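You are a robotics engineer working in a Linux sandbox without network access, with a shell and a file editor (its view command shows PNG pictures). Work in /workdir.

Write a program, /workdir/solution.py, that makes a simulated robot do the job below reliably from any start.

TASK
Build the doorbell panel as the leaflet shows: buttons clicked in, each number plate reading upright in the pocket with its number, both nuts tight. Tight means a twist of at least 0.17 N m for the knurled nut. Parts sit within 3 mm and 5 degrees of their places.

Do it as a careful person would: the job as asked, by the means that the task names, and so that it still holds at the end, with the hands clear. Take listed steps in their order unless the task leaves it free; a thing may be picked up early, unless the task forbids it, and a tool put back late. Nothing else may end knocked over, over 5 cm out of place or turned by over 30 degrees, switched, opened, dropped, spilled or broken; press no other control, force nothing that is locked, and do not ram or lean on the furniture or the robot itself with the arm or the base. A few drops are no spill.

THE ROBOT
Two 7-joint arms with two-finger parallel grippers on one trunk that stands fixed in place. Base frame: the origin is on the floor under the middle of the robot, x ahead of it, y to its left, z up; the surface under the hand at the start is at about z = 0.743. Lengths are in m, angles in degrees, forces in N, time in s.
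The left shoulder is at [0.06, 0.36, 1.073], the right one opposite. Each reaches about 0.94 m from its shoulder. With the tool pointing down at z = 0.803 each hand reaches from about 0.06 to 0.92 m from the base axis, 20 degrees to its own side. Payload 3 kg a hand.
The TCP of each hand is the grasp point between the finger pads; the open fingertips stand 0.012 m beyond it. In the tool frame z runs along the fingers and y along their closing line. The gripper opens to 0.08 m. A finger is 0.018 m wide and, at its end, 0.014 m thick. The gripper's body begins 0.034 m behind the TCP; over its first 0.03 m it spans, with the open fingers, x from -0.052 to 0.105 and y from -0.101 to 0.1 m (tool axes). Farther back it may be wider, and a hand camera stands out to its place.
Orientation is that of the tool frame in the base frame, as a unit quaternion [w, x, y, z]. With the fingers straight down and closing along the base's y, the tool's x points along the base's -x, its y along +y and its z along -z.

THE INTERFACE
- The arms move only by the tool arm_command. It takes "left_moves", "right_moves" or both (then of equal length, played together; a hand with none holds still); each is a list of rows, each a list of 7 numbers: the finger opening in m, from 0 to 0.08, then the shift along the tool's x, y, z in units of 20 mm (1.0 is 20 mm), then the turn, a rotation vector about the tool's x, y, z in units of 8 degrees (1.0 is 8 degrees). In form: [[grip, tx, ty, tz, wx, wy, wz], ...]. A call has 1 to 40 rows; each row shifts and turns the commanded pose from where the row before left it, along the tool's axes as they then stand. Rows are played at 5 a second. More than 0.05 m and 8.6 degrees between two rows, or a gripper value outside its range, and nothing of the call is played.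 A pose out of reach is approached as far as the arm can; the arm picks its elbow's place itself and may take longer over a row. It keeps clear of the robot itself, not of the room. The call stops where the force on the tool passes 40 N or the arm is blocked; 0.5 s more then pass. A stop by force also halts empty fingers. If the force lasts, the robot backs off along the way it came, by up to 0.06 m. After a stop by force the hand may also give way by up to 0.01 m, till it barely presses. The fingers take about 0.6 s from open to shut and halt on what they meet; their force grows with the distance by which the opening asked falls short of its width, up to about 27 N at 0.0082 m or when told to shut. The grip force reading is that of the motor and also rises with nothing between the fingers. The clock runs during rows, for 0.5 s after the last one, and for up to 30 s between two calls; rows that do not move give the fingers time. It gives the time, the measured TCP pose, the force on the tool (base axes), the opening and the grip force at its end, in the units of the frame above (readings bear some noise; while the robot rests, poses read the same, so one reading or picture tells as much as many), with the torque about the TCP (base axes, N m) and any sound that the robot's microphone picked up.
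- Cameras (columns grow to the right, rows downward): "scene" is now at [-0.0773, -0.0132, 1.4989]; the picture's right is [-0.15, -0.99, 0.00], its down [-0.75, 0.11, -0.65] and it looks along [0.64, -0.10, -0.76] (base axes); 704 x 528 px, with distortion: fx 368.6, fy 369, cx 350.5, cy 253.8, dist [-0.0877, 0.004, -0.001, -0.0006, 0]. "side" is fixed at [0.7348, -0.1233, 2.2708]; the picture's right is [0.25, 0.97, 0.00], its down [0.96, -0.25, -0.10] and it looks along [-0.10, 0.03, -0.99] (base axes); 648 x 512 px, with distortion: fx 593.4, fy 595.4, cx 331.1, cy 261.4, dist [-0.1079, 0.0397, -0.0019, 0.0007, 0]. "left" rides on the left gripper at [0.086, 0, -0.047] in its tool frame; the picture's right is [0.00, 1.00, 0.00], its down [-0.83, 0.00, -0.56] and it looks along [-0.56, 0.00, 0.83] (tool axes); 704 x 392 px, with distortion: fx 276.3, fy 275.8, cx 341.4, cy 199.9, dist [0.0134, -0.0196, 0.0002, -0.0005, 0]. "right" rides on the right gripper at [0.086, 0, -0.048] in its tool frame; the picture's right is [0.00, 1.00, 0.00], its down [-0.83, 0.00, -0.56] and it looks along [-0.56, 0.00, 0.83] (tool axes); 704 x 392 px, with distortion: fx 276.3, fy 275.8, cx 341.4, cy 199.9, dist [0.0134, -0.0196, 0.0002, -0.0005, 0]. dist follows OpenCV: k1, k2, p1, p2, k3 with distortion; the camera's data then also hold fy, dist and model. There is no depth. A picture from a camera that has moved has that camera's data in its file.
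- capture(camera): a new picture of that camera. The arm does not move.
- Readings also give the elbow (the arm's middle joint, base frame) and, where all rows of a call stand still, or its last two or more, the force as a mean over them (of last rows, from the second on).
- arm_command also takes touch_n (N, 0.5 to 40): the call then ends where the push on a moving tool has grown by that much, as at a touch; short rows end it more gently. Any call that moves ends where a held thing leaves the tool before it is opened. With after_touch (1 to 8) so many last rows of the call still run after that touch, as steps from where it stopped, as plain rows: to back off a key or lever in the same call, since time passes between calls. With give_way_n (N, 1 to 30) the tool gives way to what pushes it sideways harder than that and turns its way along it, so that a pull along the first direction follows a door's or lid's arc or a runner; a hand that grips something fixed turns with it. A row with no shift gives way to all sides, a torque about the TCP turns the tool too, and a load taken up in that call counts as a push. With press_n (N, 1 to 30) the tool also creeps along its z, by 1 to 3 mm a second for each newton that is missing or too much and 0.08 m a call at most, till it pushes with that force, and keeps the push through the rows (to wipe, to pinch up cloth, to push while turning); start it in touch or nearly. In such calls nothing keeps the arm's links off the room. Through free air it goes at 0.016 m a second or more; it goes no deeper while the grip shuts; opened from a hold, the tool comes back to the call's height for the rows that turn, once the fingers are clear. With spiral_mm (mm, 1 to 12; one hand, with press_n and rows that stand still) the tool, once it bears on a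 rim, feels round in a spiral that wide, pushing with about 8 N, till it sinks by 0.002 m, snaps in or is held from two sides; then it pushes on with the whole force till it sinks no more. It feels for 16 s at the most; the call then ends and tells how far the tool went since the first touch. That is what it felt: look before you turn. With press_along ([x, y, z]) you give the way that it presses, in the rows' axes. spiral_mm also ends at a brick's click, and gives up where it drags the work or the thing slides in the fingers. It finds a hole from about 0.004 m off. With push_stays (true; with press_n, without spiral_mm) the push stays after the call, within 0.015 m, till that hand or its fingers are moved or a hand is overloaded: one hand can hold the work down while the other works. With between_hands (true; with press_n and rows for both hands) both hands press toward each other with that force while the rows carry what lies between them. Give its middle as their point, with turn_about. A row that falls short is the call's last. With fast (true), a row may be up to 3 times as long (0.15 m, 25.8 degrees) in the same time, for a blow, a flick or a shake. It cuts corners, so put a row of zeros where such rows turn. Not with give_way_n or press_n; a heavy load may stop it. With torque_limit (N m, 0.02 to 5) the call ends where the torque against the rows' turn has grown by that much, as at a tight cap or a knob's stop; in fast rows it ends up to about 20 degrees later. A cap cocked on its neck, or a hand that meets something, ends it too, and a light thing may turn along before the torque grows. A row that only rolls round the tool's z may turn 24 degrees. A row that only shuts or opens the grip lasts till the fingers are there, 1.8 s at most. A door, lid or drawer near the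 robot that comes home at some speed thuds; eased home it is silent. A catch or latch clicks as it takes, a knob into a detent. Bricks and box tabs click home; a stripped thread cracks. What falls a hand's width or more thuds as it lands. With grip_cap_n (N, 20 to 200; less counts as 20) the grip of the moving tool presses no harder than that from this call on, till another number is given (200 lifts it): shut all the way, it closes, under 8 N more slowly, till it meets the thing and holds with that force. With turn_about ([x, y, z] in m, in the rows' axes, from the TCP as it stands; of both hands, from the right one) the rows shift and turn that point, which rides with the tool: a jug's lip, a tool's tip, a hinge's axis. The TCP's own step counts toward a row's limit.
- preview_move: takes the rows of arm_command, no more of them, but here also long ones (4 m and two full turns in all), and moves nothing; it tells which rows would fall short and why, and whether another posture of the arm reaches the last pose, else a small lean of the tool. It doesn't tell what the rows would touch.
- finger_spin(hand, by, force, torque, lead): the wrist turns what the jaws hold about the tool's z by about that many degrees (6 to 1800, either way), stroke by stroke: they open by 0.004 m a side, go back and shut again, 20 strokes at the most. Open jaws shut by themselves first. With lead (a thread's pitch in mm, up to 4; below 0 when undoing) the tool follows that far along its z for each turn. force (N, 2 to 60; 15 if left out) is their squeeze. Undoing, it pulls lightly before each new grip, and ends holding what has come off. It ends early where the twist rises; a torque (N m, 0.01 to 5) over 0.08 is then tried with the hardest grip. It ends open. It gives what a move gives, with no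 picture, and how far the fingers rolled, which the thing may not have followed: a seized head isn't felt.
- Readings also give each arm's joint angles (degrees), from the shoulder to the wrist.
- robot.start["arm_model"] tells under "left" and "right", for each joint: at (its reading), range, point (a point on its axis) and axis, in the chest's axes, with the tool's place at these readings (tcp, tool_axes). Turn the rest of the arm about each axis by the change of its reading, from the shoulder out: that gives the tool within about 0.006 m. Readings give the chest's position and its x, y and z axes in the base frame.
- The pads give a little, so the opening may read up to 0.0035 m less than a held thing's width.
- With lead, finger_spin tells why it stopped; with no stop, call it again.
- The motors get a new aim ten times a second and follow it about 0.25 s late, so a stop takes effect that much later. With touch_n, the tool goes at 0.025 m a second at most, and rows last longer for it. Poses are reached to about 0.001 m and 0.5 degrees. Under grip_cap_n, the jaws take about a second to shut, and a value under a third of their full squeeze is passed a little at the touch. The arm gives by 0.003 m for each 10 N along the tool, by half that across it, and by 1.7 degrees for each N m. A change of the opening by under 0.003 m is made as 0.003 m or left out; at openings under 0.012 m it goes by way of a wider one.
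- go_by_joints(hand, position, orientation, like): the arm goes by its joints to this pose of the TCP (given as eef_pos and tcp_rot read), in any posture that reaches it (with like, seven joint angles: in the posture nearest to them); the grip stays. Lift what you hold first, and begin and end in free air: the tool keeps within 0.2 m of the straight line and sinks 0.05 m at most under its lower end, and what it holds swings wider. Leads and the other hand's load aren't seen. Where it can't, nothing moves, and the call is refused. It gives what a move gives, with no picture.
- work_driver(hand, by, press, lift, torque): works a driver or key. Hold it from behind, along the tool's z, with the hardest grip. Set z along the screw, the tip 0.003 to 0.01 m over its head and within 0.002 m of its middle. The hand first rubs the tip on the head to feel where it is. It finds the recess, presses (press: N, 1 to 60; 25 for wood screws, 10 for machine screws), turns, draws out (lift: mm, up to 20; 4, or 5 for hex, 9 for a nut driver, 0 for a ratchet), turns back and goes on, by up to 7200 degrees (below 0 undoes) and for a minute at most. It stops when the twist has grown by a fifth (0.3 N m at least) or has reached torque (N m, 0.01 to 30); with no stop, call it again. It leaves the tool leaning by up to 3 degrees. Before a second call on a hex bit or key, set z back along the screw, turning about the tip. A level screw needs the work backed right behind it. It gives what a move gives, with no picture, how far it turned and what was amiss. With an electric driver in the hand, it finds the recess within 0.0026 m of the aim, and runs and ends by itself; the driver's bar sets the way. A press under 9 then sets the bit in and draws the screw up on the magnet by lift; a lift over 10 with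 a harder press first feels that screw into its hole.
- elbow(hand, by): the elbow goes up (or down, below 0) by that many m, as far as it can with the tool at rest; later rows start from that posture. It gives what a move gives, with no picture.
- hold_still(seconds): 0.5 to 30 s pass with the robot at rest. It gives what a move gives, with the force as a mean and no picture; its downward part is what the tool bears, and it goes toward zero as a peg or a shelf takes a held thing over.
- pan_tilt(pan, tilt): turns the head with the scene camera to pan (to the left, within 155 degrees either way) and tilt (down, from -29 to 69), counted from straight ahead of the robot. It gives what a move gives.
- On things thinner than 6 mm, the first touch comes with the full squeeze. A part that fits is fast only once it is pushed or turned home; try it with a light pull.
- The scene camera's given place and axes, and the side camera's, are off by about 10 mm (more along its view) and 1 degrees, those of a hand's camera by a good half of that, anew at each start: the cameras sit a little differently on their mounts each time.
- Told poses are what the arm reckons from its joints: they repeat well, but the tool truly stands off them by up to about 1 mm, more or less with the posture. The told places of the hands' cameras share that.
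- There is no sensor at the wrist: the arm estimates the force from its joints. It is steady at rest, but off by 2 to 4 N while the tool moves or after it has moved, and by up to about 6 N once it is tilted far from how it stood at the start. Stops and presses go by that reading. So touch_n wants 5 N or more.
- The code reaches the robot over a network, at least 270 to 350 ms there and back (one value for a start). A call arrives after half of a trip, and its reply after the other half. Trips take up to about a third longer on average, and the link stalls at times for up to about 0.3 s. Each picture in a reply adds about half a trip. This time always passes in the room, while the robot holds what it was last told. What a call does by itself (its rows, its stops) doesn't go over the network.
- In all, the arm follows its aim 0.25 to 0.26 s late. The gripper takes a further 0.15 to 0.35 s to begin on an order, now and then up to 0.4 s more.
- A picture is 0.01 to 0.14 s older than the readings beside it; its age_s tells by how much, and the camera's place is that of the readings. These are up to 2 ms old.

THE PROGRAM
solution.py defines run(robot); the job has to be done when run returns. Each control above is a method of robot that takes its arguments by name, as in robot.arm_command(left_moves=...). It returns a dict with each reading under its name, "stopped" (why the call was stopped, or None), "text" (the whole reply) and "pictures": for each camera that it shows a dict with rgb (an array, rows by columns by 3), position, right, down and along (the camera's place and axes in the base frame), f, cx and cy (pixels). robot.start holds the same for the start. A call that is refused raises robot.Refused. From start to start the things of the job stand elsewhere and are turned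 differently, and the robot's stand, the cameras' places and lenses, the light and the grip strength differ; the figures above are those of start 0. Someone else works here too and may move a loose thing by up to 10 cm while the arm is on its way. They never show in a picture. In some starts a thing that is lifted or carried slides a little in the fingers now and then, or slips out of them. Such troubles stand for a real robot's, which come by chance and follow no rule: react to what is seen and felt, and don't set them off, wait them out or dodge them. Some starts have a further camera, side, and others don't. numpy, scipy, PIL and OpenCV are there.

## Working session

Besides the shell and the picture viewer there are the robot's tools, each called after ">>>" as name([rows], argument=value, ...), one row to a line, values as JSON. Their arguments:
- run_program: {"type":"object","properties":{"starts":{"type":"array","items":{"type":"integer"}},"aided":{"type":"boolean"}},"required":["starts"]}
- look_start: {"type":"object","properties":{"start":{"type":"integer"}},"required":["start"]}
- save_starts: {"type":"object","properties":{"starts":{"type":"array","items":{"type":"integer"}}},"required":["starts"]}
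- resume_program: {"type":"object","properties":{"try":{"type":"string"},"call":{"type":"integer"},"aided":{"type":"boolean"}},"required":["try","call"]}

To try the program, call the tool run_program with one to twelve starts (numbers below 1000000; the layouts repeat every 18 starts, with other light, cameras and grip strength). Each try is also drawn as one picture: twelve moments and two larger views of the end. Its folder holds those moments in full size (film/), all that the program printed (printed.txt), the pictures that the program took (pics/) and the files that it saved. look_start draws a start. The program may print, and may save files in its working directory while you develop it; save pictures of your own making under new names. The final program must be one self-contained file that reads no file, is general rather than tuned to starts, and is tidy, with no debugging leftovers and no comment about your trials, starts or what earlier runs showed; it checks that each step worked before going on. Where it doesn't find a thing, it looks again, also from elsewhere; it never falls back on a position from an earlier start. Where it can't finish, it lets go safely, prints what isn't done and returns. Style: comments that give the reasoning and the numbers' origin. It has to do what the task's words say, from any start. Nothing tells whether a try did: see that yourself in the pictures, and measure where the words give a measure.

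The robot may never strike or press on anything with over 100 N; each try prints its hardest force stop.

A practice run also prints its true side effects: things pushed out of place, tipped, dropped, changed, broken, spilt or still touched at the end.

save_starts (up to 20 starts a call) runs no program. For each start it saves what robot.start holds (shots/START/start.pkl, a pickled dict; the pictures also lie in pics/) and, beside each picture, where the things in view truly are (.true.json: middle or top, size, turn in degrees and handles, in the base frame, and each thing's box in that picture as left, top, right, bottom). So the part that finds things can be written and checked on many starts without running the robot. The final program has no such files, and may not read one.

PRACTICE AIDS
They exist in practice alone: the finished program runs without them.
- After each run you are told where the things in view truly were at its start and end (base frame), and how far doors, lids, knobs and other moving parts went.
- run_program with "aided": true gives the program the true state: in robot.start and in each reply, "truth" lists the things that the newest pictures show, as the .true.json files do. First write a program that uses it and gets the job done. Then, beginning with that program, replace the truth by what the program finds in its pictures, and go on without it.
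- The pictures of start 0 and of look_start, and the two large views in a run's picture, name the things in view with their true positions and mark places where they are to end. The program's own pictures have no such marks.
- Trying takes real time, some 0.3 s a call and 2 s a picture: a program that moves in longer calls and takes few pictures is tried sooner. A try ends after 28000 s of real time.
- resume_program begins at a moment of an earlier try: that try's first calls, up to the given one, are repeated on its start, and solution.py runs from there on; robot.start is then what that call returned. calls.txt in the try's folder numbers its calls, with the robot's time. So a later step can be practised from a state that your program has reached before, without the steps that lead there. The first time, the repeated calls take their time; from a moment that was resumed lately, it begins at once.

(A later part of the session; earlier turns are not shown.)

>>> run_program(starts=[720,721,722,723,724,725,726,727,728,729,730,731])

```text
start 720: the program ran to its end; ended at 1930 s after 803 calls; force stops 0; side effects: none; picture: runs/046_start720/film.png
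truly, at the start (base frame, m): round speaker middle [0.489, -0.295, 0.761], turned -134.0 degrees; number plate middle [0.395, -0.564, 0.752], turned -67.0 degrees; number plate middle [0.409, -0.373, 0.761], turned -95.0 degrees; number plate middle [0.451, -0.557, 0.752], turned -74.0 degrees; number plate middle [0.666, -0.567, 0.752], turned -9.0 degrees; number plate middle [0.696, -0.455, 0.761], turned -87.0 degrees; number plate middle [0.699, -0.355, 0.761], turned -75.0 degrees; number plate middle [0.64, -0.423, 0.761], turned 148.0 degrees; number plate middle [0.581, -0.542, 0.755], turned -152.0 degrees; face plate middle [0.518, 0.21, 0.765], turned 80.0 degrees; bell button middle [0.697, 0.304, 0.762], turned -75.0 degrees; bell button middle [0.65, 0.296, 0.762], turned 7.0 degrees; bell button middle [0.785, 0.362, 0.753], turned -61.0 degrees; bell button middle [0.702, 0.161, 0.762], turned 59.0 degrees; bell button middle [0.752, 0.309, 0.762], turned -18.0 degrees; bell button middle [0.734, 0.237, 0.762], turned 136.0 degrees
truly, at the end (base frame, m): round speaker middle [0.655, -0.026, 0.785], turned -117.0 degrees; number plate middle [0.666, -0.108, 0.785], turned -95.0 degrees; number plate middle [0.63, -0.105, 0.785], turned -95.0 degrees; number plate middle [0.595, -0.101, 0.785], turned -95.0 degrees; number plate middle [0.558, -0.098, 0.785], turned -95.0 degrees; number plate middle [0.658, -0.201, 0.785], turned -95.0 degrees; number plate middle [0.622, -0.198, 0.785], turned -95.0 degrees; number plate middle [0.586, -0.194, 0.785], turned -95.0 degrees; number plate middle [0.55, -0.191, 0.785], turned -95.0 degrees; face plate middle [0.612, -0.112, 0.795], turned -95.0 degrees; bell button middle [0.661, -0.162, 0.786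], turned -60.0 degrees; bell button middle [0.561, -0.06, 0.786], turned -18.0 degrees; bell button middle [0.589, -0.156, 0.786], turned -111.0 degrees; bell button middle [0.669, -0.07, 0.786], turned 24.0 degrees; bell button middle [0.625, -0.159, 0.786], turned -65.0 degrees; bell button middle [0.597, -0.063, 0.786], turned 103.0 degrees
Trying again: the button has been moved.
Trying again: the button isn't seen where it was.
Trying again: the button slipped out of the fingers.
Trying again: the face plate slipped out of the fingers.

start 721: the program ran to its end; ended at 1720 s after 675 calls; force stops 0; side effects: none; picture: runs/046_start721/film.png
truly, at the start (base frame, m): round speaker middle [0.5, -0.307, 0.748], turned -8.0 degrees; number plate middle [0.785, -0.395, 0.748], turned 63.0 degrees; number plate middle [0.66, -0.262, 0.748], turned 102.0 degrees; number plate middle [0.754, -0.234, 0.748], turned 179.0 degrees; number plate middle [0.566, -0.201, 0.748], turned 13.0 degrees; number plate middle [0.588, -0.309, 0.748], turned -110.0 degrees; number plate middle [0.707, -0.362, 0.748], turned -91.0 degrees; number plate middle [0.508, -0.416, 0.748], turned 115.0 degrees; number plate middle [0.653, -0.361, 0.748], turned 14.0 degrees; face plate middle [0.501, 0.293, 0.752], turned -84.0 degrees; bell button middle [0.706, 0.423, 0.749], turned 146.0 degrees; bell button middle [0.713, 0.353, 0.749], turned -19.0 degrees; bell button middle [0.732, 0.472, 0.739], turned -54.0 degrees; bell button middle [0.709, 0.311, 0.749], turned 99.0 degrees; bell button middle [0.616, 0.329, 0.749], turned -10.0 degrees; bell button middle [0.667, 0.44, 0.749], turned 67.0 degrees
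truly, at the end (base frame, m): round speaker middle [0.664, 0.089, 0.772], turned 24.0 degrees; number plate middle [0.69, 0.011, 0.772], turned -84.0 degrees; number plate middle [0.654, 0.007, 0.772], turned -84.0 degrees; number plate middle [0.619, 0.004, 0.772], turned -84.0 degrees; number plate middle [0.582, 0.0, 0.772], turned -84.0 degrees; number plate middle [0.699, -0.081, 0.772], turned -84.0 degrees; number plate middle [0.664, -0.085, 0.772], turned -84.0 degrees; number plate middle [0.628, -0.089, 0.772], turned -84.0 degrees; number plate middle [0.592, -0.092, 0.772], turned -84.0 degrees; face plate middle [0.638, -0.003, 0.782], turned -84.0 degrees; bell button middle [0.659, -0.047, 0.773], turned 105.0 degrees; bell button middle [0.695, -0.043, 0.773], turned -64.0 degrees; bell button middle [0.588, -0.054, 0.773], turned -149.0 degrees; bell button middle [0.578, 0.038, 0.773], turned 30.0 degrees; bell button middle [0.614, 0.042, 0.773], turned -37.0 degrees; bell button middle [0.624, -0.05, 0.773], turned 20.0 degrees
Trying again: the button has been moved.
Trying again: the button slipped out of the fingers.
Trying again: the nut has been moved.

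start 722: the program ran to its end; ended at 1470 s after 595 calls; force stops 0; side effects: none; picture: runs/046_start722/film.png
truly, at the start (base frame, m): round speaker middle [0.435, -0.186, 0.765], turned -7.0 degrees; number plate middle [0.652, -0.407, 0.756], turned 76.0 degrees; number plate middle [0.526, -0.372, 0.763], turned 46.0 degrees; number plate middle [0.719, -0.18, 0.765], turned 21.0 degrees; number plate middle [0.554, -0.168, 0.765], turned -89.0 degrees; number plate middle [0.709, -0.371, 0.761], turned -122.0 degrees; number plate middle [0.513, -0.254, 0.765], turned -105.0 degrees; number plate middle [0.465, -0.427, 0.756], turned 92.0 degrees; number plate middle [0.604, -0.232, 0.765], turned -134.0 degrees; face plate middle [0.464, 0.349, 0.769], turned -85.0 degrees; bell button middle [0.681, 0.428, 0.767], turned -20.0 degrees; bell button middle [0.677, 0.483, 0.767], turned -104.0 degrees; bell button middle [0.699, 0.275, 0.767], turned 48.0 degrees; bell button middle [0.519, 0.525, 0.758], turned 91.0 degrees; bell button middle [0.56, 0.438, 0.767], turned 18.0 degrees; bell button middle [0.63, 0.497, 0.767], turned -35.0 degrees
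truly, at the end (base frame, m): round speaker middle [0.624, 0.143, 0.789], turned 8.0 degrees; number plate middle [0.649, 0.064, 0.789], turned -85.0 degrees; number plate middle [0.613, 0.061, 0.789], turned -85.0 degrees; number plate middle [0.578, 0.059, 0.789], turned -85.0 degrees; number plate middle [0.542, 0.055, 0.789], turned -85.0 degrees; number plate middle [0.658, -0.028, 0.789], turned -85.0 degrees; number plate middle [0.622, -0.031, 0.789], turned -85.0 degrees; number plate middle [0.586, -0.034, 0.789], turned -85.0 degrees; number plate middle [0.55, -0.038, 0.789], turned -85.0 degrees; face plate middle [0.596, 0.052, 0.799], turned -85.0 degrees; bell button middle [0.654, 0.01, 0.791], turned -50.0 degrees; bell button middle [0.547, 0.0, 0.791], turned -159.0 degrees; bell button middle [0.61, 0.099, 0.791], turned 113.0 degrees; bell button middle [0.582, 0.003, 0.791], turned -6.0 degrees; bell button middle [0.538, 0.093, 0.791], turned -16.0 degrees; bell button middle [0.618, 0.007, 0.791], turned -70.0 degrees
Trying again: the plate 5 has been moved.
Trying again: the plate 5 isn't seen where it was.

start 723: the program ran to its end; ended at 2386 s after 957 calls; force stops 1, the hardest at 40 N; side effects: none; picture: runs/046_start723/film.png
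truly, at the start (base frame, m): round speaker middle [0.556, -0.555, 0.745], turned 11.0 degrees; number plate middle [0.736, -0.55, 0.747], turned 179.0 degrees; number plate middle [0.757, -0.326, 0.754], turned -67.0 degrees; number plate middle [0.518, -0.344, 0.754], turned 70.0 degrees; number plate middle [0.677, -0.446, 0.754], turned -132.0 degrees; number plate middle [0.615, -0.463, 0.754], turned 49.0 degrees; number plate middle [0.669, -0.524, 0.752], turned -56.0 degrees; number plate middle [0.589, -0.339, 0.754], turned -18.0 degrees; number plate middle [0.672, -0.385, 0.754], turned -152.0 degrees; face plate middle [0.627, 0.209, 0.758], turned -97.0 degrees; bell button middle [0.803, 0.229, 0.755], turned 165.0 degrees; bell button middle [0.739, 0.211, 0.755], turned -133.0 degrees; bell button middle [0.783, 0.416, 0.746], turned -114.0 degrees; bell button middle [0.806, 0.191, 0.755], turned 42.0 degrees; bell button middle [0.841, 0.193, 0.755], turned -88.0 degrees; bell button middle [0.766, 0.355, 0.745], turned 174.0 degrees
truly, at the end (base frame, m): round speaker middle [0.743, -0.026, 0.778], turned 59.0 degrees; number plate middle [0.752, -0.107, 0.778], turned -96.0 degrees; number plate middle [0.716, -0.103, 0.778], turned -96.0 degrees; number plate middle [0.68, -0.099, 0.778], turned -96.0 degrees; number plate middle [0.644, -0.095, 0.778], turned -96.0 degrees; number plate middle [0.742, -0.199, 0.778], turned -97.0 degrees; number plate middle [0.706, -0.196, 0.778], turned -96.0 degrees; number plate middle [0.67, -0.192, 0.778], turned -96.0 degrees; number plate middle [0.634, -0.187, 0.778], turned -96.0 degrees; face plate middle [0.698, -0.11, 0.788], turned -96.0 degrees; bell button middle [0.745, -0.162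, 0.779], turned 112.0 degrees; bell button middle [0.72, -0.065, 0.779], turned -88.0 degrees; bell button middle [0.638, -0.15, 0.779], turned 107.0 degrees; bell button middle [0.684, -0.061, 0.779], turned 47.0 degrees; bell button middle [0.648, -0.057, 0.779], turned -106.0 degrees; bell button middle [0.674, -0.154, 0.779], turned 71.0 degrees
Trying again: the speaker has been moved.
Trying again: the speaker isn't seen where it was.
Trying again: the nut slipped out of the fingers.
Trying again: the nut isn't seen where it was.

start 724: the program ran to its end; ended at 1766 s after 691 calls; force stops 0; side effects: none; picture: runs/046_start724/film.png
truly, at the start (base frame, m): round speaker middle [0.442, -0.099, 0.755], turned -174.0 degrees; number plate middle [0.65, -0.095, 0.755], turned 79.0 degrees; number plate middle [0.695, -0.269, 0.755], turned -170.0 degrees; number plate middle [0.721, -0.188, 0.755], turned 29.0 degrees; number plate middle [0.443, -0.182, 0.755], turned 23.0 degrees; number plate middle [0.506, -0.295, 0.755], turned -104.0 degrees; number plate middle [0.721, -0.073, 0.755], turned 162.0 degrees; number plate middle [0.449, -0.292, 0.755], turned 178.0 degrees; number plate middle [0.67, -0.361, 0.746], turned -46.0 degrees; face plate middle [0.466, 0.416, 0.759], turned -87.0 degrees; bell button middle [0.631, 0.436, 0.757], turned -112.0 degrees; bell button middle [0.688, 0.511, 0.757], turned -28.0 degrees; bell button middle [0.689, 0.396, 0.757], turned -48.0 degrees; bell button middle [0.572, 0.38, 0.757], turned 48.0 degrees; bell button middle [0.643, 0.471, 0.757], turned -120.0 degrees; bell button middle [0.571, 0.562, 0.757], turned 129.0 degrees
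truly, at the end (base frame, m): round speaker middle [0.62, 0.204, 0.779], turned -163.0 degrees; number plate middle [0.642, 0.126, 0.779], turned -87.0 degrees; number plate middle [0.606, 0.124, 0.779], turned -87.0 degrees; number plate middle [0.57, 0.122, 0.779], turned -87.0 degrees; number plate middle [0.533, 0.12, 0.779], turned -87.0 degrees; number plate middle [0.647, 0.032, 0.779], turned -87.0 degrees; number plate middle [0.611, 0.03, 0.779], turned -87.0 degrees; number plate middle [0.575, 0.029, 0.779], turned -87.0 degrees; number plate middle [0.538, 0.027, 0.779], turned -87.0 degrees; face plate middle [0.589, 0.114, 0.789], turned -87.0 degrees; bell button middle [0.532, 0.158, 0.781], turned -167.0 degrees; bell button middle [0.608, 0.069, 0.781], turned -53.0 degrees; bell button middle [0.568, 0.16, 0.781], turned -76.0 degrees; bell button middle [0.64, 0.163, 0.781], turned 5.0 degrees; bell button middle [0.644, 0.07, 0.781], turned -151.0 degrees; bell button middle [0.572, 0.067, 0.781], turned 82.0 degrees
Trying again: the button slipped out of the fingers.
Trying again: the button has been moved.
Trying again: the button isn't seen where it was.
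Trying again: the button slipped out of the fingers.

start 725: the program ran to its end; ended at 1389 s after 554 calls; force stops 0; side effects: none; picture: runs/046_start725/film.png
truly, at the start (base frame, m): round speaker middle [0.518, -0.502, 0.746], turned 153.0 degrees; number plate middle [0.558, -0.363, 0.755], turned 172.0 degrees; number plate middle [0.448, -0.382, 0.755], turned 163.0 degrees; number plate middle [0.717, -0.291, 0.755], turned -156.0 degrees; number plate middle [0.668, -0.419, 0.755], turned -132.0 degrees; number plate middle [0.424, -0.234, 0.755], turned -79.0 degrees; number plate middle [0.702, -0.204, 0.755], turned -135.0 degrees; number plate middle [0.455, -0.318, 0.755], turned -89.0 degrees; number plate middle [0.583, -0.271, 0.755], turned 64.0 degrees; face plate middle [0.432, 0.275, 0.759], turned -84.0 degrees; bell button middle [0.61, 0.353, 0.757], turned 99.0 degrees; bell button middle [0.609, 0.313, 0.757], turned 89.0 degrees; bell button middle [0.616, 0.249, 0.757], turned 29.0 degrees; bell button middle [0.663, 0.248, 0.757], turned -108.0 degrees; bell button middle [0.538, 0.402, 0.757], turned 95.0 degrees; bell button middle [0.648, 0.363, 0.757], turned 36.0 degrees
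truly, at the end (base frame, m): round speaker middle [0.596, 0.073, 0.779], turned -149.0 degrees; number plate middle [0.623, -0.004, 0.779], turned -84.0 degrees; number plate middle [0.587, -0.009, 0.779], turned -83.0 degrees; number plate middle [0.552, -0.013, 0.779], turned -84.0 degrees; number plate middle [0.515, -0.016, 0.779], turned -84.0 degrees; number plate middle [0.633, -0.098, 0.779], turned -84.0 degrees; number plate middle [0.598, -0.102, 0.779], turned -84.0 degrees; number plate middle [0.562, -0.106, 0.779], turned -84.0 degrees; number plate middle [0.525, -0.109, 0.779], turned -84.0 degrees; face plate middle [0.571, -0.019, 0.789], turned -84.0 degrees; bell button middle [0.629, -0.06, 0.781], turned 66.0 degrees; bell button middle [0.511, 0.021, 0.781], turned 87.0 degrees; bell button middle [0.619, 0.033, 0.781], turned 3.0 degrees; bell button middle [0.547, 0.025, 0.781], turned -141.0 degrees; bell button middle [0.593, -0.064, 0.781], turned 52.0 degrees; bell button middle [0.557, -0.068, 0.781], turned -3.0 degrees
Trying again: the plate 5 has been moved.
Trying again: the plate 5 isn't seen where it was.

start 726: the program ran to its end; ended at 1845 s after 742 calls; force stops 2, the hardest at 40 N; side effects: none; picture: runs/046_start726/film.png
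truly, at the start (base frame, m): round speaker middle [0.62, -0.293, 0.762], turned 92.0 degrees; number plate middle [0.53, -0.201, 0.762], turned -90.0 degrees; number plate middle [0.69, -0.253, 0.762], turned 83.0 degrees; number plate middle [0.737, -0.362, 0.762], turned -96.0 degrees; number plate middle [0.613, -0.223, 0.762], turned -79.0 degrees; number plate middle [0.815, -0.276, 0.762], turned 101.0 degrees; number plate middle [0.575, -0.474, 0.753], turned -2.0 degrees; number plate middle [0.544, -0.291, 0.762], turned -160.0 degrees; number plate middle [0.669, -0.386, 0.762], turned -114.0 degrees; face plate middle [0.555, 0.311, 0.766], turned -85.0 degrees; bell button middle [0.702, 0.387, 0.764], turned -22.0 degrees; bell button middle [0.661, 0.336, 0.764], turned -99.0 degrees; bell button middle [0.793, 0.414, 0.753], turned 95.0 degrees; bell button middle [0.688, 0.264, 0.764], turned -10.0 degrees; bell button middle [0.718, 0.445, 0.764], turned -86.0 degrees; bell button middle [0.742, 0.351, 0.764], turned -85.0 degrees
truly, at the end (base frame, m): round speaker middle [0.714, 0.104, 0.786], turned 21.0 degrees; number plate middle [0.738, 0.026, 0.786], turned -85.0 degrees; number plate middle [0.703, 0.023, 0.786], turned -85.0 degrees; number plate middle [0.667, 0.02, 0.786], turned -86.0 degrees; number plate middle [0.63, 0.017, 0.786], turned -85.0 degrees; number plate middle [0.747, -0.067, 0.786], turned -85.0 degrees; number plate middle [0.711, -0.069, 0.786], turned -85.0 degrees; number plate middle [0.675, -0.073, 0.786], turned -85.0 degrees; number plate middle [0.638, -0.076, 0.786], turned -85.0 degrees; face plate middle [0.686, 0.013, 0.796], turned -85.0 degrees; bell button middle [0.707, -0.032, 0.788],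 turned -42.0 degrees; bell button middle [0.628, 0.055, 0.788], turned -128.0 degrees; bell button middle [0.635, -0.038, 0.788], turned 141.0 degrees; bell button middle [0.735, 0.064, 0.788], turned -38.0 degrees; bell button middle [0.671, -0.035, 0.788], turned -134.0 degrees; bell button middle [0.743, -0.029, 0.788], turned -115.0 degrees
Trying again: the button slipped out of the fingers.

start 727: the program ran to its end; ended at 1374 s after 529 calls; force stops 0; side effects: none; picture: runs/046_start727/film.png
truly, at the start (base frame, m): round speaker middle [0.468, -0.359, 0.762], turned 72.0 degrees; number plate middle [0.642, -0.36, 0.762], turned -102.0 degrees; number plate middle [0.591, -0.307, 0.762], turned 126.0 degrees; number plate middle [0.538, -0.282, 0.762], turned 103.0 degrees; number plate middle [0.696, -0.25, 0.762], turned 82.0 degrees; number plate middle [0.69, -0.364, 0.762], turned 90.0 degrees; number plate middle [0.708, -0.437, 0.762], turned 145.0 degrees; number plate middle [0.523, -0.471, 0.753], turned 69.0 degrees; number plate middle [0.444, -0.45, 0.758], turned 46.0 degrees; face plate middle [0.551, 0.283, 0.766], turned -93.0 degrees; bell button middle [0.767, 0.356, 0.764], turned -18.0 degrees; bell button middle [0.665, 0.329, 0.764], turned 46.0 degrees; bell button middle [0.698, 0.222, 0.764], turned -123.0 degrees; bell button middle [0.748, 0.23, 0.764], turned -134.0 degrees; bell button middle [0.74, 0.411, 0.764], turned -95.0 degrees; bell button middle [0.679, 0.365, 0.764], turned 0.0 degrees
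truly, at the end (base frame, m): round speaker middle [0.68, 0.057, 0.786], turned 104.0 degrees; number plate middle [0.694, -0.025, 0.786], turned -93.0 degrees; number plate middle [0.658, -0.022, 0.786], turned -93.0 degrees; number plate middle [0.622, -0.021, 0.786], turned -93.0 degrees; number plate middle [0.586, -0.018, 0.786], turned -93.0 degrees; number plate middle [0.689, -0.117, 0.786], turned -93.0 degrees; number plate middle [0.654, -0.115, 0.786], turned -93.0 degrees; number plate middle [0.618, -0.114, 0.786], turned -93.0 degrees; number plate middle [0.581, -0.112, 0.786], turned -93.0 degrees; face plate middle [0.641, -0.03, 0.796], turned -93.0 degrees; bell button middle [0.619, -0.076, 0.788], turned -44.0 degrees; bell button middle [0.588, 0.019, 0.788], turned -15.0 degrees; bell button middle [0.66, 0.015, 0.788], turned -67.0 degrees; bell button middle [0.624, 0.017, 0.788], turned -150.0 degrees; bell button middle [0.583, -0.074, 0.788], turned -138.0 degrees; bell button middle [0.655, -0.077, 0.788], turned -43.0 degrees

start 728: the program ran to its end; ended at 1940 s after 751 calls; force stops 0; side effects: none; picture: runs/046_start728/film.png
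truly, at the start (base frame, m): round speaker middle [0.554, -0.151, 0.755], turned -3.0 degrees; number plate middle [0.492, -0.339, 0.755], turned -118.0 degrees; number plate middle [0.562, -0.222, 0.755], turned 146.0 degrees; number plate middle [0.75, -0.247, 0.755], turned 7.0 degrees; number plate middle [0.712, -0.352, 0.752], turned -128.0 degrees; number plate middle [0.762, -0.184, 0.755], turned 71.0 degrees; number plate middle [0.682, -0.169, 0.755], turned -74.0 degrees; number plate middle [0.629, -0.409, 0.746], turned 131.0 degrees; number plate middle [0.776, -0.331, 0.755], turned 72.0 degrees; face plate middle [0.545, 0.375, 0.759], turned -89.0 degrees; bell button middle [0.789, 0.412, 0.746], turned -88.0 degrees; bell button middle [0.695, 0.392, 0.757], turned 92.0 degrees; bell button middle [0.707, 0.326, 0.757], turned -16.0 degrees; bell button middle [0.673, 0.574, 0.748], turned 23.0 degrees; bell button middle [0.727, 0.474, 0.757], turned -24.0 degrees; bell button middle [0.693, 0.467, 0.757], turned -66.0 degrees
truly, at the end (base frame, m): round speaker middle [0.688, 0.158, 0.779], turned 7.0 degrees; number plate middle [0.708, 0.079, 0.779], turned -89.0 degrees; number plate middle [0.672, 0.078, 0.779], turned -89.0 degrees; number plate middle [0.635, 0.077, 0.779], turned -89.0 degrees; number plate middle [0.6, 0.076, 0.779], turned -89.0 degrees; number plate middle [0.709, -0.015, 0.779], turned -89.0 degrees; number plate middle [0.673, -0.015, 0.779], turned -89.0 degrees; number plate middle [0.637, -0.016, 0.779], turned -89.0 degrees; number plate middle [0.601, -0.016, 0.779], turned -89.0 degrees; face plate middle [0.654, 0.069, 0.789], turned -89.0 degrees; bell button middle [0.672, 0.023, 0.781], turned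 -163.0 degrees; bell button middle [0.635, 0.115, 0.781], turned 69.0 degrees; bell button middle [0.707, 0.116, 0.781], turned -57.0 degrees; bell button middle [0.6, 0.022, 0.781], turned -66.0 degrees; bell button middle [0.636, 0.022, 0.781], turned -63.0 degrees; bell button middle [0.708, 0.024, 0.781], turned -107.0 degrees
Trying again: the button has been moved.
Trying again: the button isn't seen where it was.

start 729: the program ran to its end; ended at 1868 s after 759 calls; force stops 1, the hardest at 40 N; side effects: none; picture: runs/046_start729/film.png
truly, at the start (base frame, m): round speaker middle [0.776, -0.231, 0.76], turned 58.0 degrees; number plate middle [0.774, -0.061, 0.76], turned 100.0 degrees; number plate middle [0.817, -0.018, 0.76], turned -84.0 degrees; number plate middle [0.616, -0.122, 0.76], turned -110.0 degrees; number plate middle [0.667, -0.065, 0.76], turned -78.0 degrees; number plate middle [0.685, -0.172, 0.76], turned 152.0 degrees; number plate middle [0.872, -0.073, 0.76], turned -80.0 degrees; number plate middle [0.678, -0.296, 0.751], turned -36.0 degrees; number plate middle [0.867, -0.003, 0.76], turned 115.0 degrees; face plate middle [0.594, 0.467, 0.764], turned -84.0 degrees; bell button middle [0.728, 0.53, 0.761], turned 85.0 degrees; bell button middle [0.713, 0.613, 0.761], turned 67.0 degrees; bell button middle [0.705, 0.458, 0.761], turned -51.0 degrees; bell button middle [0.718, 0.396, 0.761], turned -81.0 degrees; bell button middle [0.812, 0.544, 0.761], turned 154.0 degrees; bell button middle [0.693, 0.522, 0.761], turned -174.0 degrees
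truly, at the end (base frame, m): round speaker middle [0.758, 0.265, 0.784], turned 123.0 degrees; number plate middle [0.785, 0.187, 0.784], turned -84.0 degrees; number plate middle [0.749, 0.183, 0.784], turned -84.0 degrees; number plate middle [0.713, 0.179, 0.784], turned -83.0 degrees; number plate middle [0.677, 0.175, 0.784], turned -84.0 degrees; number plate middle [0.795, 0.094, 0.784], turned -84.0 degrees; number plate middle [0.76, 0.09, 0.784], turned -84.0 degrees; number plate middle [0.724, 0.086, 0.784], turned -84.0 degrees; number plate middle [0.687, 0.083, 0.784], turned -84.0 degrees; face plate middle [0.731, 0.174, 0.794], turned -84.0 degrees; bell button middle [0.791, 0.132, 0.786], turned 50.0 degrees; bell button middle [0.719, 0.124, 0.786], turned 28.0 degrees; bell button middle [0.745, 0.221, 0.786], turned -14.0 degrees; bell button middle [0.781, 0.225, 0.786], turned -121.0 degrees; bell button middle [0.755, 0.128, 0.786], turned 115.0 degrees; bell button middle [0.673, 0.213, 0.786], turned 158.0 degrees

start 730: the program ran to its end; ended at 1597 s after 659 calls; force stops 1, the hardest at 40 N; side effects: none; picture: runs/046_start730/film.png
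truly, at the start (base frame, m): round speaker middle [0.586, -0.277, 0.751], turned -157.0 degrees; number plate middle [0.784, -0.362, 0.751], turned 14.0 degrees; number plate middle [0.66, -0.217, 0.751], turned -80.0 degrees; number plate middle [0.732, -0.356, 0.751], turned 103.0 degrees; number plate middle [0.526, -0.33, 0.751], turned 9.0 degrees; number plate middle [0.534, -0.21, 0.751], turned -95.0 degrees; number plate middle [0.729, -0.219, 0.751], turned 22.0 degrees; number plate middle [0.613, -0.368, 0.751], turned 126.0 degrees; number plate middle [0.753, -0.444, 0.742], turned -53.0 degrees; face plate middle [0.528, 0.308, 0.755], turned -83.0 degrees; bell button middle [0.638, 0.452, 0.752], turned 179.0 degrees; bell button middle [0.639, 0.334, 0.752], turned 4.0 degrees; bell button middle [0.698, 0.492, 0.743], turned 150.0 degrees; bell button middle [0.783, 0.29, 0.742], turned -86.0 degrees; bell button middle [0.704, 0.357, 0.752], turned -104.0 degrees; bell button middle [0.729, 0.457, 0.752], turned -67.0 degrees
truly, at the end (base frame, m): round speaker middle [0.694, 0.107, 0.775], turned -131.0 degrees; number plate middle [0.721, 0.029, 0.775], turned -83.0 degrees; number plate middle [0.686, 0.025, 0.775], turned -83.0 degrees; number plate middle [0.65, 0.021, 0.775], turned -84.0 degrees; number plate middle [0.614, 0.017, 0.775], turned -84.0 degrees; number plate middle [0.732, -0.063, 0.775], turned -83.0 degrees; number plate middle [0.696, -0.067, 0.775], turned -84.0 degrees; number plate middle [0.661, -0.071, 0.775], turned -83.0 degrees; number plate middle [0.624, -0.075, 0.775], turned -83.0 degrees; face plate middle [0.669, 0.014, 0.785], turned -83.0 degrees; bell button middle [0.692, -0.03, 0.776], turned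 138.0 degrees; bell button middle [0.681, 0.063, 0.776], turned 59.0 degrees; bell button middle [0.62, -0.038, 0.776], turned 25.0 degrees; bell button middle [0.609, 0.054, 0.776], turned -109.0 degrees; bell button middle [0.727, -0.026, 0.776], turned -129.0 degrees; bell button middle [0.656, -0.034, 0.776], turned -118.0 degrees
Trying again: the button has been moved.
Trying again: the button isn't seen where it was.

start 731: the program ran to its end; ended at 1557 s after 602 calls; force stops 0; side effects: none; picture: runs/046_start731/film.png
truly, at the start (base frame, m): round speaker middle [0.417, -0.288, 0.753], turned -87.0 degrees; number plate middle [0.476, -0.521, 0.744], turned -95.0 degrees; number plate middle [0.525, -0.288, 0.753], turned -93.0 degrees; number plate middle [0.655, -0.391, 0.753], turned -29.0 degrees; number plate middle [0.446, -0.436, 0.753], turned 125.0 degrees; number plate middle [0.414, -0.524, 0.744], turned 45.0 degrees; number plate middle [0.607, -0.308, 0.753], turned 124.0 degrees; number plate middle [0.579, -0.395, 0.753], turned -85.0 degrees; number plate middle [0.586, -0.472, 0.753], turned -163.0 degrees; face plate middle [0.511, 0.254, 0.757], turned -96.0 degrees; bell button middle [0.619, 0.277, 0.754], turned -127.0 degrees; bell button middle [0.657, 0.356, 0.754], turned 119.0 degrees; bell button middle [0.727, 0.157, 0.754], turned 151.0 degrees; bell button middle [0.675, 0.224, 0.754], turned 2.0 degrees; bell button middle [0.725, 0.36, 0.754], turned -73.0 degrees; bell button middle [0.669, 0.269, 0.754], turned 147.0 degrees
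truly, at the end (base frame, m): round speaker middle [0.629, 0.021, 0.777], turned -56.0 degrees; number plate middle [0.639, -0.061, 0.777], turned -96.0 degrees; number plate middle [0.603, -0.057, 0.777], turned -96.0 degrees; number plate middle [0.567, -0.053, 0.777], turned -96.0 degrees; number plate middle [0.532, -0.05, 0.777], turned -96.0 degrees; number plate middle [0.629, -0.153, 0.777], turned -96.0 degrees; number plate middle [0.594, -0.149, 0.777], turned -96.0 degrees; number plate middle [0.558, -0.146, 0.777], turned -96.0 degrees; number plate middle [0.522, -0.142, 0.777], turned -96.0 degrees; face plate middle [0.585, -0.064, 0.787], turned -96.0 degrees; bell button middle [0.571, -0.016, 0.778], turned -157.0 degrees; bell button middle [0.598, -0.112, 0.778], turned 86.0 degrees; bell button middle [0.643, -0.023, 0.778], turned 112.0 degrees; bell button middle [0.607, -0.019, 0.778], turned 62.0 degrees; bell button middle [0.562, -0.108, 0.778], turned -116.0 degrees; bell button middle [0.535, -0.012, 0.778], turned 114.0 degrees
Trying again: the button has been moved.
Trying again: the button isn't seen where it was.
Trying again: the right arm finds no clear way.
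```

```bash
cd /workdir && md5sum solution.py && ls runs | tail -15 && ls runs/046_start720* && ls runs/046_start720*/film
```

```text
8ef3d1cee9df45cc52197229a8a920eb  solution.py
045_start612
045_start613
045_start614
046_start720
046_start721
046_start722
046_start723
046_start724
046_start725
046_start726
046_start727
046_start728
046_start729
046_start730
046_start731
calls.txt
film
film.png
pics
printed.txt
solution.py
00_0s.png
01_53s.png
02_107s.png
03_179s.png
04_289s.png
05_446s.png
06_630s.png
07_827s.png
08_1027s.png
09_1266s.png
10_1608s.png
11_1930s.png
```

View /workdir/runs/046_start720/film.png

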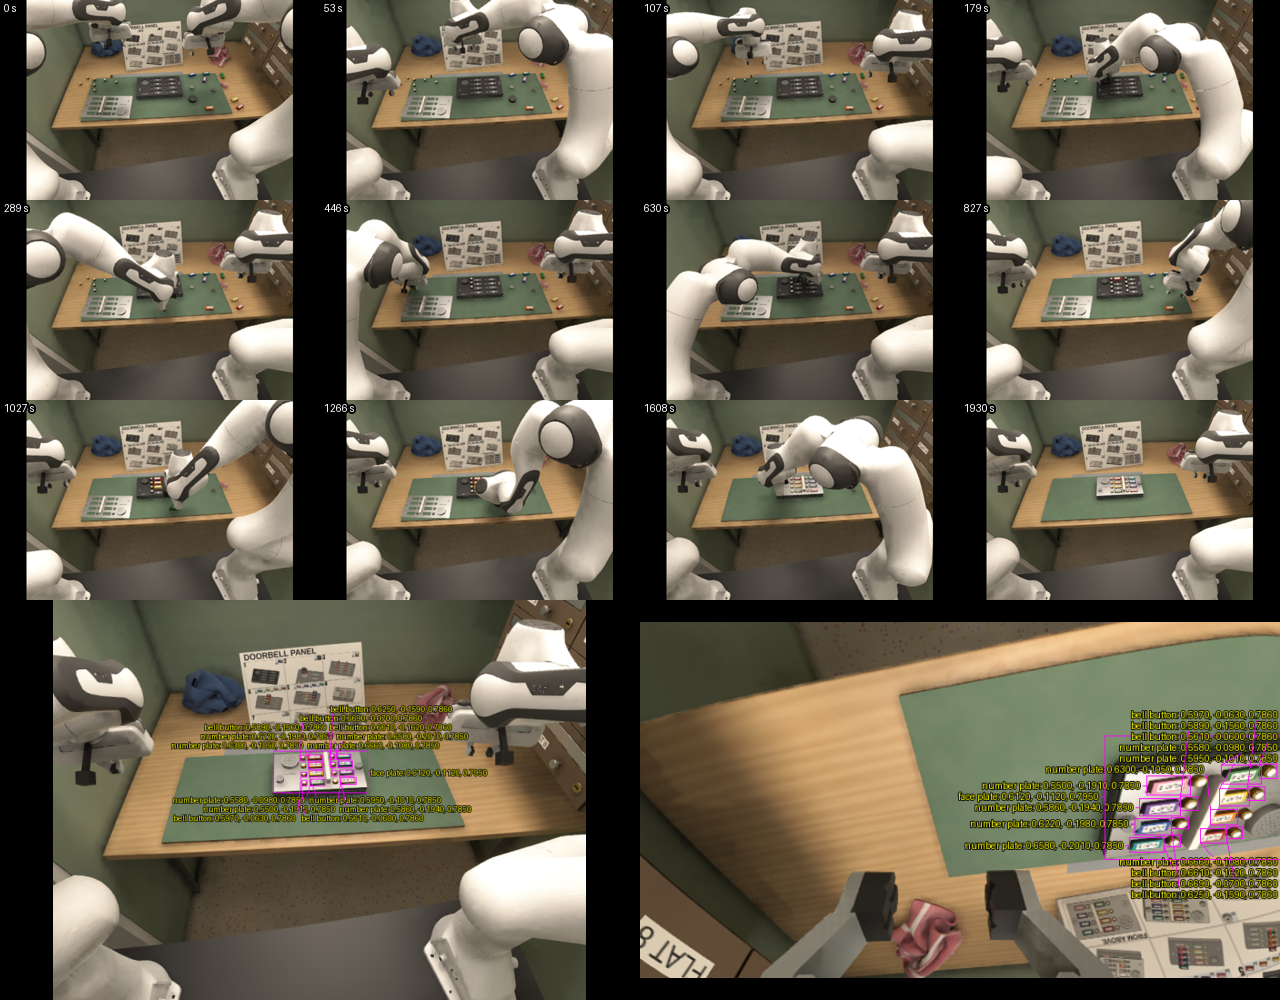

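```bash
cd /workdir && python3 -c "
from PIL import Image
im=Image.open('runs/046_start720/film.png');print(im.size)
im=Image.open('runs/046_start720/film/11_1930s.png');print(im.size)
"; ls runs/046_start720/pics | tail -8; tail -30 runs/046_start720/printed.txt; cat dev/lib.py | head -60
```

```text
(1280, 1000)
(640, 400)
789_right.json
789_right.png
827_right.json
827_right.png
829_right.json
829_right.png
831_right.json
831_right.png
Trying again: the button has been moved.
Trying again: the button isn't seen where it was.
Trying again: the button slipped out of the fingers.
Trying again: the face plate slipped out of the fingers.
"""Loads the sources for offline work."""
import glob, pickle, json, os, sys, time
for _f in sorted(glob.glob('/workdir/src/*.py')): exec(compile(open(_f).read(), _f, 'exec'))
np.set_printoptions(precision=3, suppress=True, linewidth=200)
VERBOSE = [False]
def log(*a):
    if VERBOSE[0]: print(*a)
def keep(*a): pass
def chaos(*a): pass
def read_log(run):
    f = open(f'/workdir/runs/{run}/log.pkl', 'rb'); out = []
    while True:
        try: out.append(pickle.load(f))
        except EOFError: return out
def decoded(o):
    if isinstance(o, dict) and o.get('pictures'):
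        o = dict(o); o['pictures'] = {n: dict(p, rgb=cv2.imdecode(np.frombuffer(p['rgb'], np.uint8), 1)) if isinstance(p['rgb'], bytes) else p for n, p in o['pictures'].items()}
    return o
def save(n, im): cv2.imwrite(f'/workdir/tmp/{n}.png', np.clip(im, 0, 255).astype(np.uint8)[:, :, ::-1] if im.ndim == 3 else im)
def tile(ims, cols):
    h = max(i.shape[0] for i in ims); w = max(i.shape[1] for i in ims)
    ims = [cv2.copyMakeBorder(np.ascontiguousarray(i), 0, h - i.shape[0], 0, w - i.shape[1], 0) for i in ims]
    while len(ims) % cols: ims.append(np.zeros_like(ims[0]))
    return np.vstack([np.hstack(ims[i:i + cols]) for i in range(0, len(ims), cols)])
def label(im, t, y=12):
    im = np.ascontiguousarray(im); cv2.putText(im, t, (3, y), 0, 0.42, (0, 0, 0), 3); cv2.putText(im, t, (3, y), 0, 0.42, (255, 255, 0), 1); return im
class Refused(Exception): pass
class DryRobot:
    """Follows rows exactly; for checking plans without the simulator."""
    Refused = Refused
    def __init__(s, start):
        s.start = pickle.load(open(f'/workdir/shots/{start}/start.pkl', 'rb')); s.state = {k: v for k, v in s.start.items() if k != 'pictures'}
        s.kin = {n: Kinematics(s.start, n) for n in ('left', 'right')}; s.t = 0
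    def arm_command(s, **k):
        n = 'left' if 'left_moves' in k else 'right'; st = s.state = dict(s.state)
        T = pose(st[n + '_eef_pos'], Rotation.from_quat(np.roll(st[n + '_tcp_rot'], -1)).as_matrix())
        path = []
        for r in np.array(k[n + '_moves']):
            assert length(r[1:4]) <= 2.5 and length(r[4:]) * 8 <= 8.6, r
            T = T @ pose(r[1:4] * .02, Rotation.from_rotvec(np.radians(r[4:] * 8)).as_matrix()); s.t += .2; path.append(T)
        s.t += .8; s.calls = getattr(s, 'calls', 0) + 1
        st[n + '_eef_pos'] = T[:3, 3]; st[n + '_tcp_rot'] = np.roll(Rotation.from_matrix(T[:3, :3]).as_quat(), 1); st[n + '_joint angles'] = s.kin[n].follow(np.array(st[n + '_joint angles']), np.array(path))[0][-1]
        return st
    def go_by_joints(s, hand, position, orientation, like):
        s.state = dict(s.state); s.state[hand + '_joint angles'] = np.array(like); s.t += 1.5; s.postures = getattr(s, 'postures', 0) + 1; return s.state
GATHER = ['010_start0'] + [f'011_start{s}' for s in (1, 2, 3, 4, 6, 7, 8, 9, 10, 11, 14, 16)] + ['009_start13']
def load_views(run, base=None):
    L = read_log(run); st = last = L[0][2]; views = []
    if base: st = pickle.load(open(f'/workdir/runs/{base}/log.pkl', 'rb'))[2]
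    for i, (n, k, o) in enumerate(L):
        if n == 'capture' and k['camera'] in ('left', 'right'):
            s = k['camera']; v = View(decoded(o)['pictures'][s]); v.side = s; v.index = i
            v.joints = np.array(last[s + '_joint angles']); v.gap = last[s + '_finger_gap']
            t0 = pose(st[s + '_eef_pos'], Rotation.from_quat(np.roll(st[s + '_tcp_rot'], -1)).as_matrix())
            v.told_tool = v.told @ inverse(inverse(t0) @ View(st['pictures'][s]).told)
            v.read_tool = pose(last[s + '_eef_pos'], Rotation.from_quat(np.roll(last[s + '_tcp_rot'], -1)).as_matrix())
            views.append(v)
        if isinstance(o, dict) and 'left_eef_pos' in o: last = o
    return st, views
def gathered(run):
```

```bash
cd /workdir && cat > /tmp/endtile.py <<'EOF'
import glob, sys, cv2, numpy as np
ims=[]
for d in sorted(glob.glob(f'/workdir/runs/{sys.argv[1]}_start*')):
    f=sorted(glob.glob(d+'/film/11_*.png'))[0]
    im=cv2.imread(f)
    c=im[110:290,140:500]
    c=cv2.resize(c,None,fx=1.75,fy=1.75,interpolation=cv2.INTER_CUBIC)
    cv2.putText(c,d[-3:],(4,18),0,0.6,(0,255,255),2)
    ims.append(c)
while len(ims)%3: ims.append(np.zeros_like(ims[0]))
cv2.imwrite('/workdir/tmp/ends.png',np.vstack([np.hstack(ims[i:i+3]) for i in range(0,len(ims),3)]))
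EOF
python3 /tmp/endtile.py 046; for d in runs/046_start*; do echo $d; grep -n "finger_spin" $d/calls.txt | cut -c1-220; done
```

```text
runs/046_start720
738:738 1608.0 s finger_spin
747:747 1690.8 s finger_spin
778:778 1815.1 s finger_spin
787:787 1898.4 s finger_spin
runs/046_start721
581:581 1288.3 s finger_spin
590:590 1371.1 s finger_spin
651:651 1602.7 s finger_spin
660:660 1686.0 s finger_spin
runs/046_start722
531:531 1150.8 s finger_spin
540:540 1232.2 s finger_spin
571:571 1358.0 s finger_spin
580:580 1439.8 s finger_spin
runs/046_start723
790:790 1804.0 s finger_spin
799:799 1885.5 s finger_spin
930:930 2268.9 s finger_spin
939:939 2350.3 s finger_spin
runs/046_start724
581:581 1275.2 s finger_spin
590:590 1356.4 s finger_spin
608:608 1455.5 s finger_spin
627:627 1513.1 s finger_spin
666:666 1650.4 s finger_spin
675:675 1732.8 s finger_spin
runs/046_start725
484:484 1051.6 s finger_spin
493:493 1136.4 s finger_spin
528:528 1270.3 s finger_spin
537:537 1354.9 s finger_spin
runs/046_start726
648:648 1450.5 s finger_spin
657:657 1532.3 s finger_spin
714:714 1725.2 s finger_spin
723:723 1808.5 s finger_spin
runs/046_start727
466:466 1052.6 s finger_spin
475:475 1134.8 s finger_spin
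505:505 1259.9 s finger_spin
514:514 1343.0 s finger_spin
runs/046_start728
660:660 1489.0 s finger_spin
669:669 1580.7 s finger_spin
678:678 1636.8 s finger_spin
691:691 1694.0 s finger_spin
726:726 1823.7 s finger_spin
735:735 1906.8 s finger_spin
runs/046_start729
677:677 1466.3 s finger_spin
686:686 1567.3 s finger_spin
735:735 1748.9 s finger_spin
744:744 1835.7 s finger_spin
runs/046_start730
572:572 1202.0 s finger_spin
581:581 1282.5 s finger_spin
601:601 1363.6 s finger_spin
631:631 1480.1 s finger_spin
640:640 1561.5 s finger_spin
runs/046_start731
520:520 1181.5 s finger_spin
529:529 1265.2 s finger_spin
577:577 1439.7 s finger_spin
586:586 1523.4 s finger_spin
```

View /workdir/tmp/ends.png

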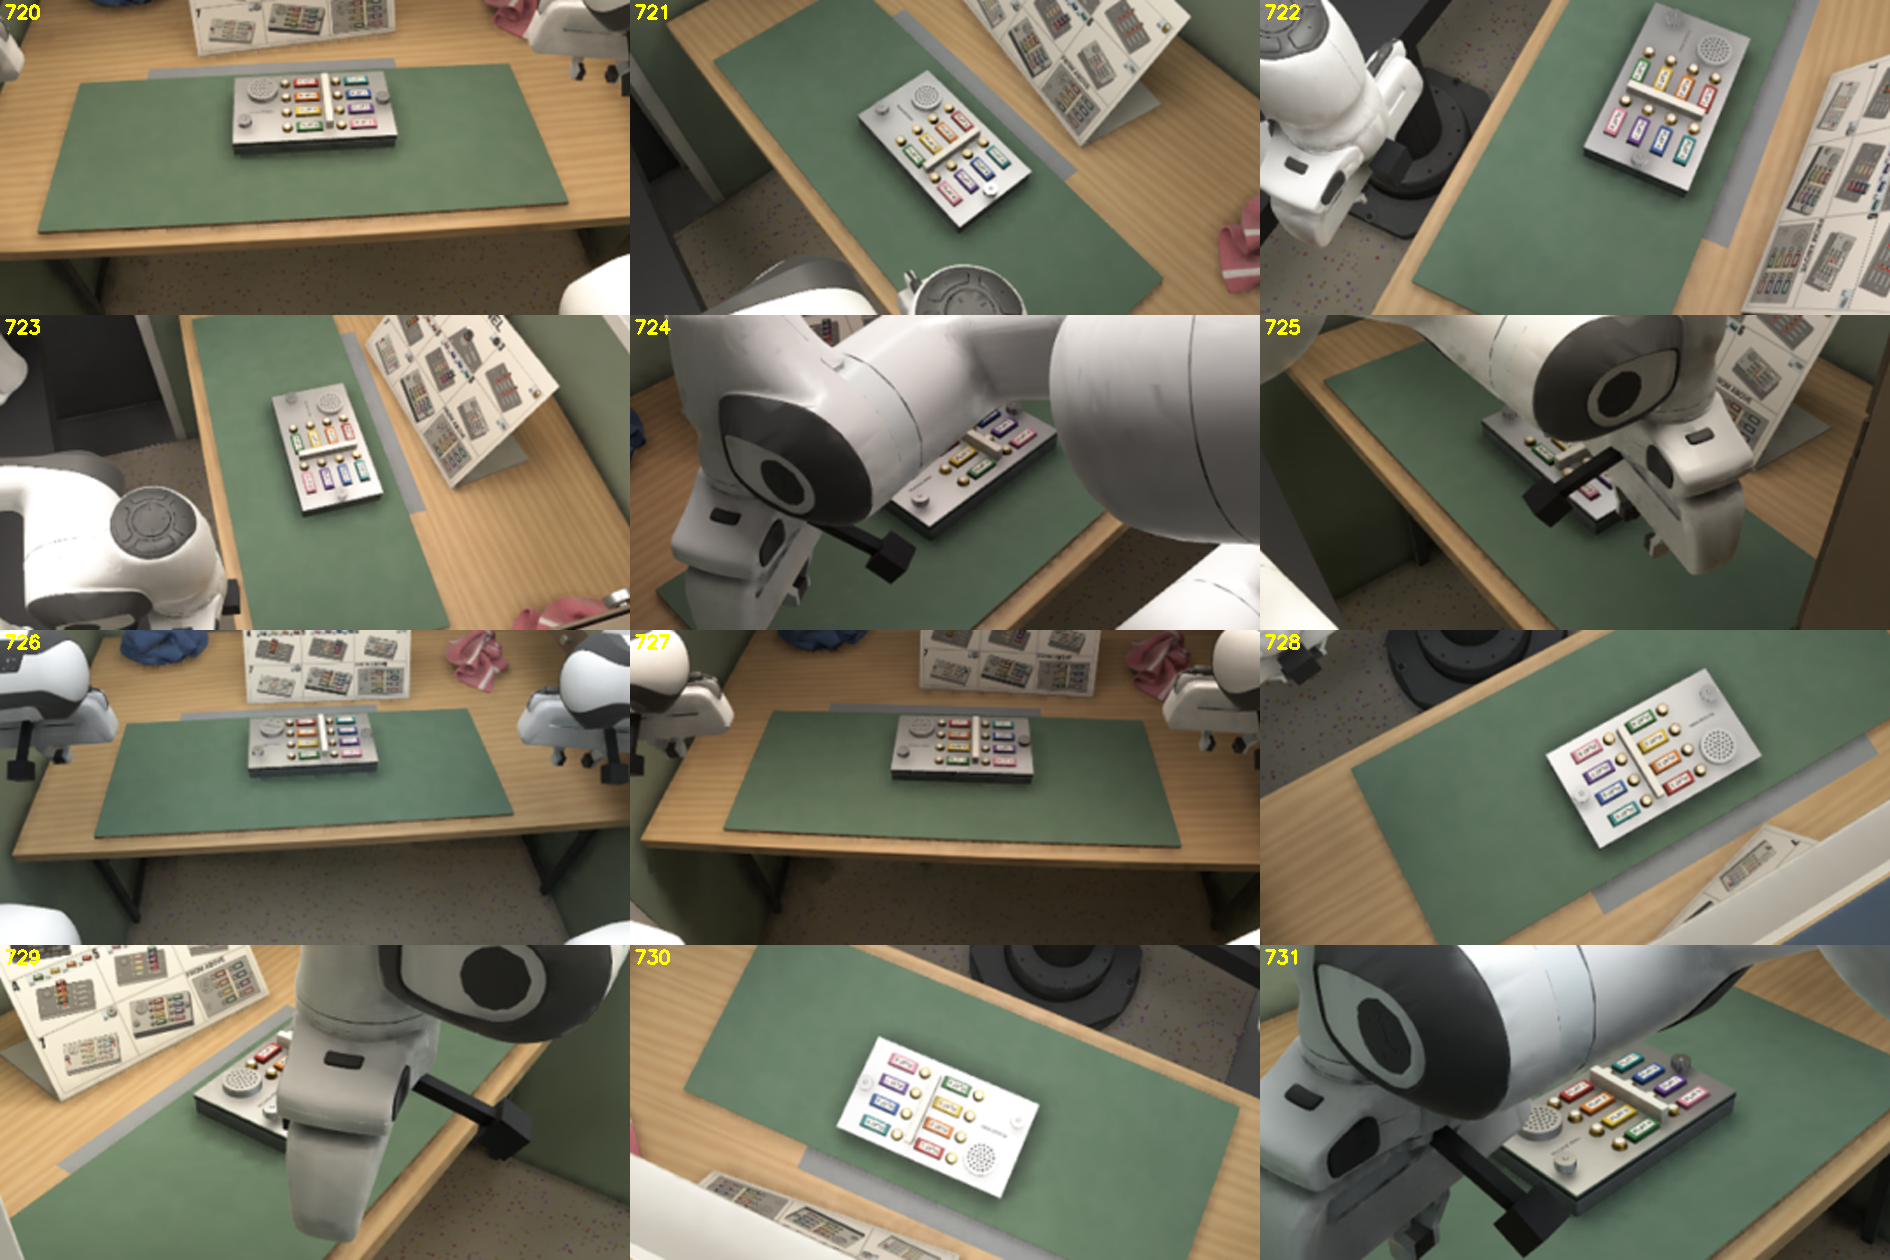

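```bash
cd /workdir && cat > /tmp/endtile2.py <<'EOF'
import glob, sys, cv2, numpy as np, os
def num(f): return int(os.path.basename(f).split('_')[0])
ds=sorted(glob.glob(f'/workdir/runs/{sys.argv[1]}_start*'))
for part in range(0,len(ds),4):
    rows=[]
    for d in ds[part:part+4]:
        fs=sorted([f for f in glob.glob(d+'/pics/*.png') if 'left' in f or 'right' in f],key=num)[-3:]
        r=[]
        for f in fs:
            im=cv2.resize(cv2.imread(f),(660,368))
            cv2.putText(im,d[-3:]+' '+os.path.basename(f),(4,18),0,0.6,(0,255,255),2); r.append(im)
        rows.append(np.hstack(r))
    cv2.imwrite(f'/workdir/tmp/ends_h{part//4}.png',np.vstack(rows))
EOF
python3 /tmp/endtile2.py 046
```

```text
(no output)
```

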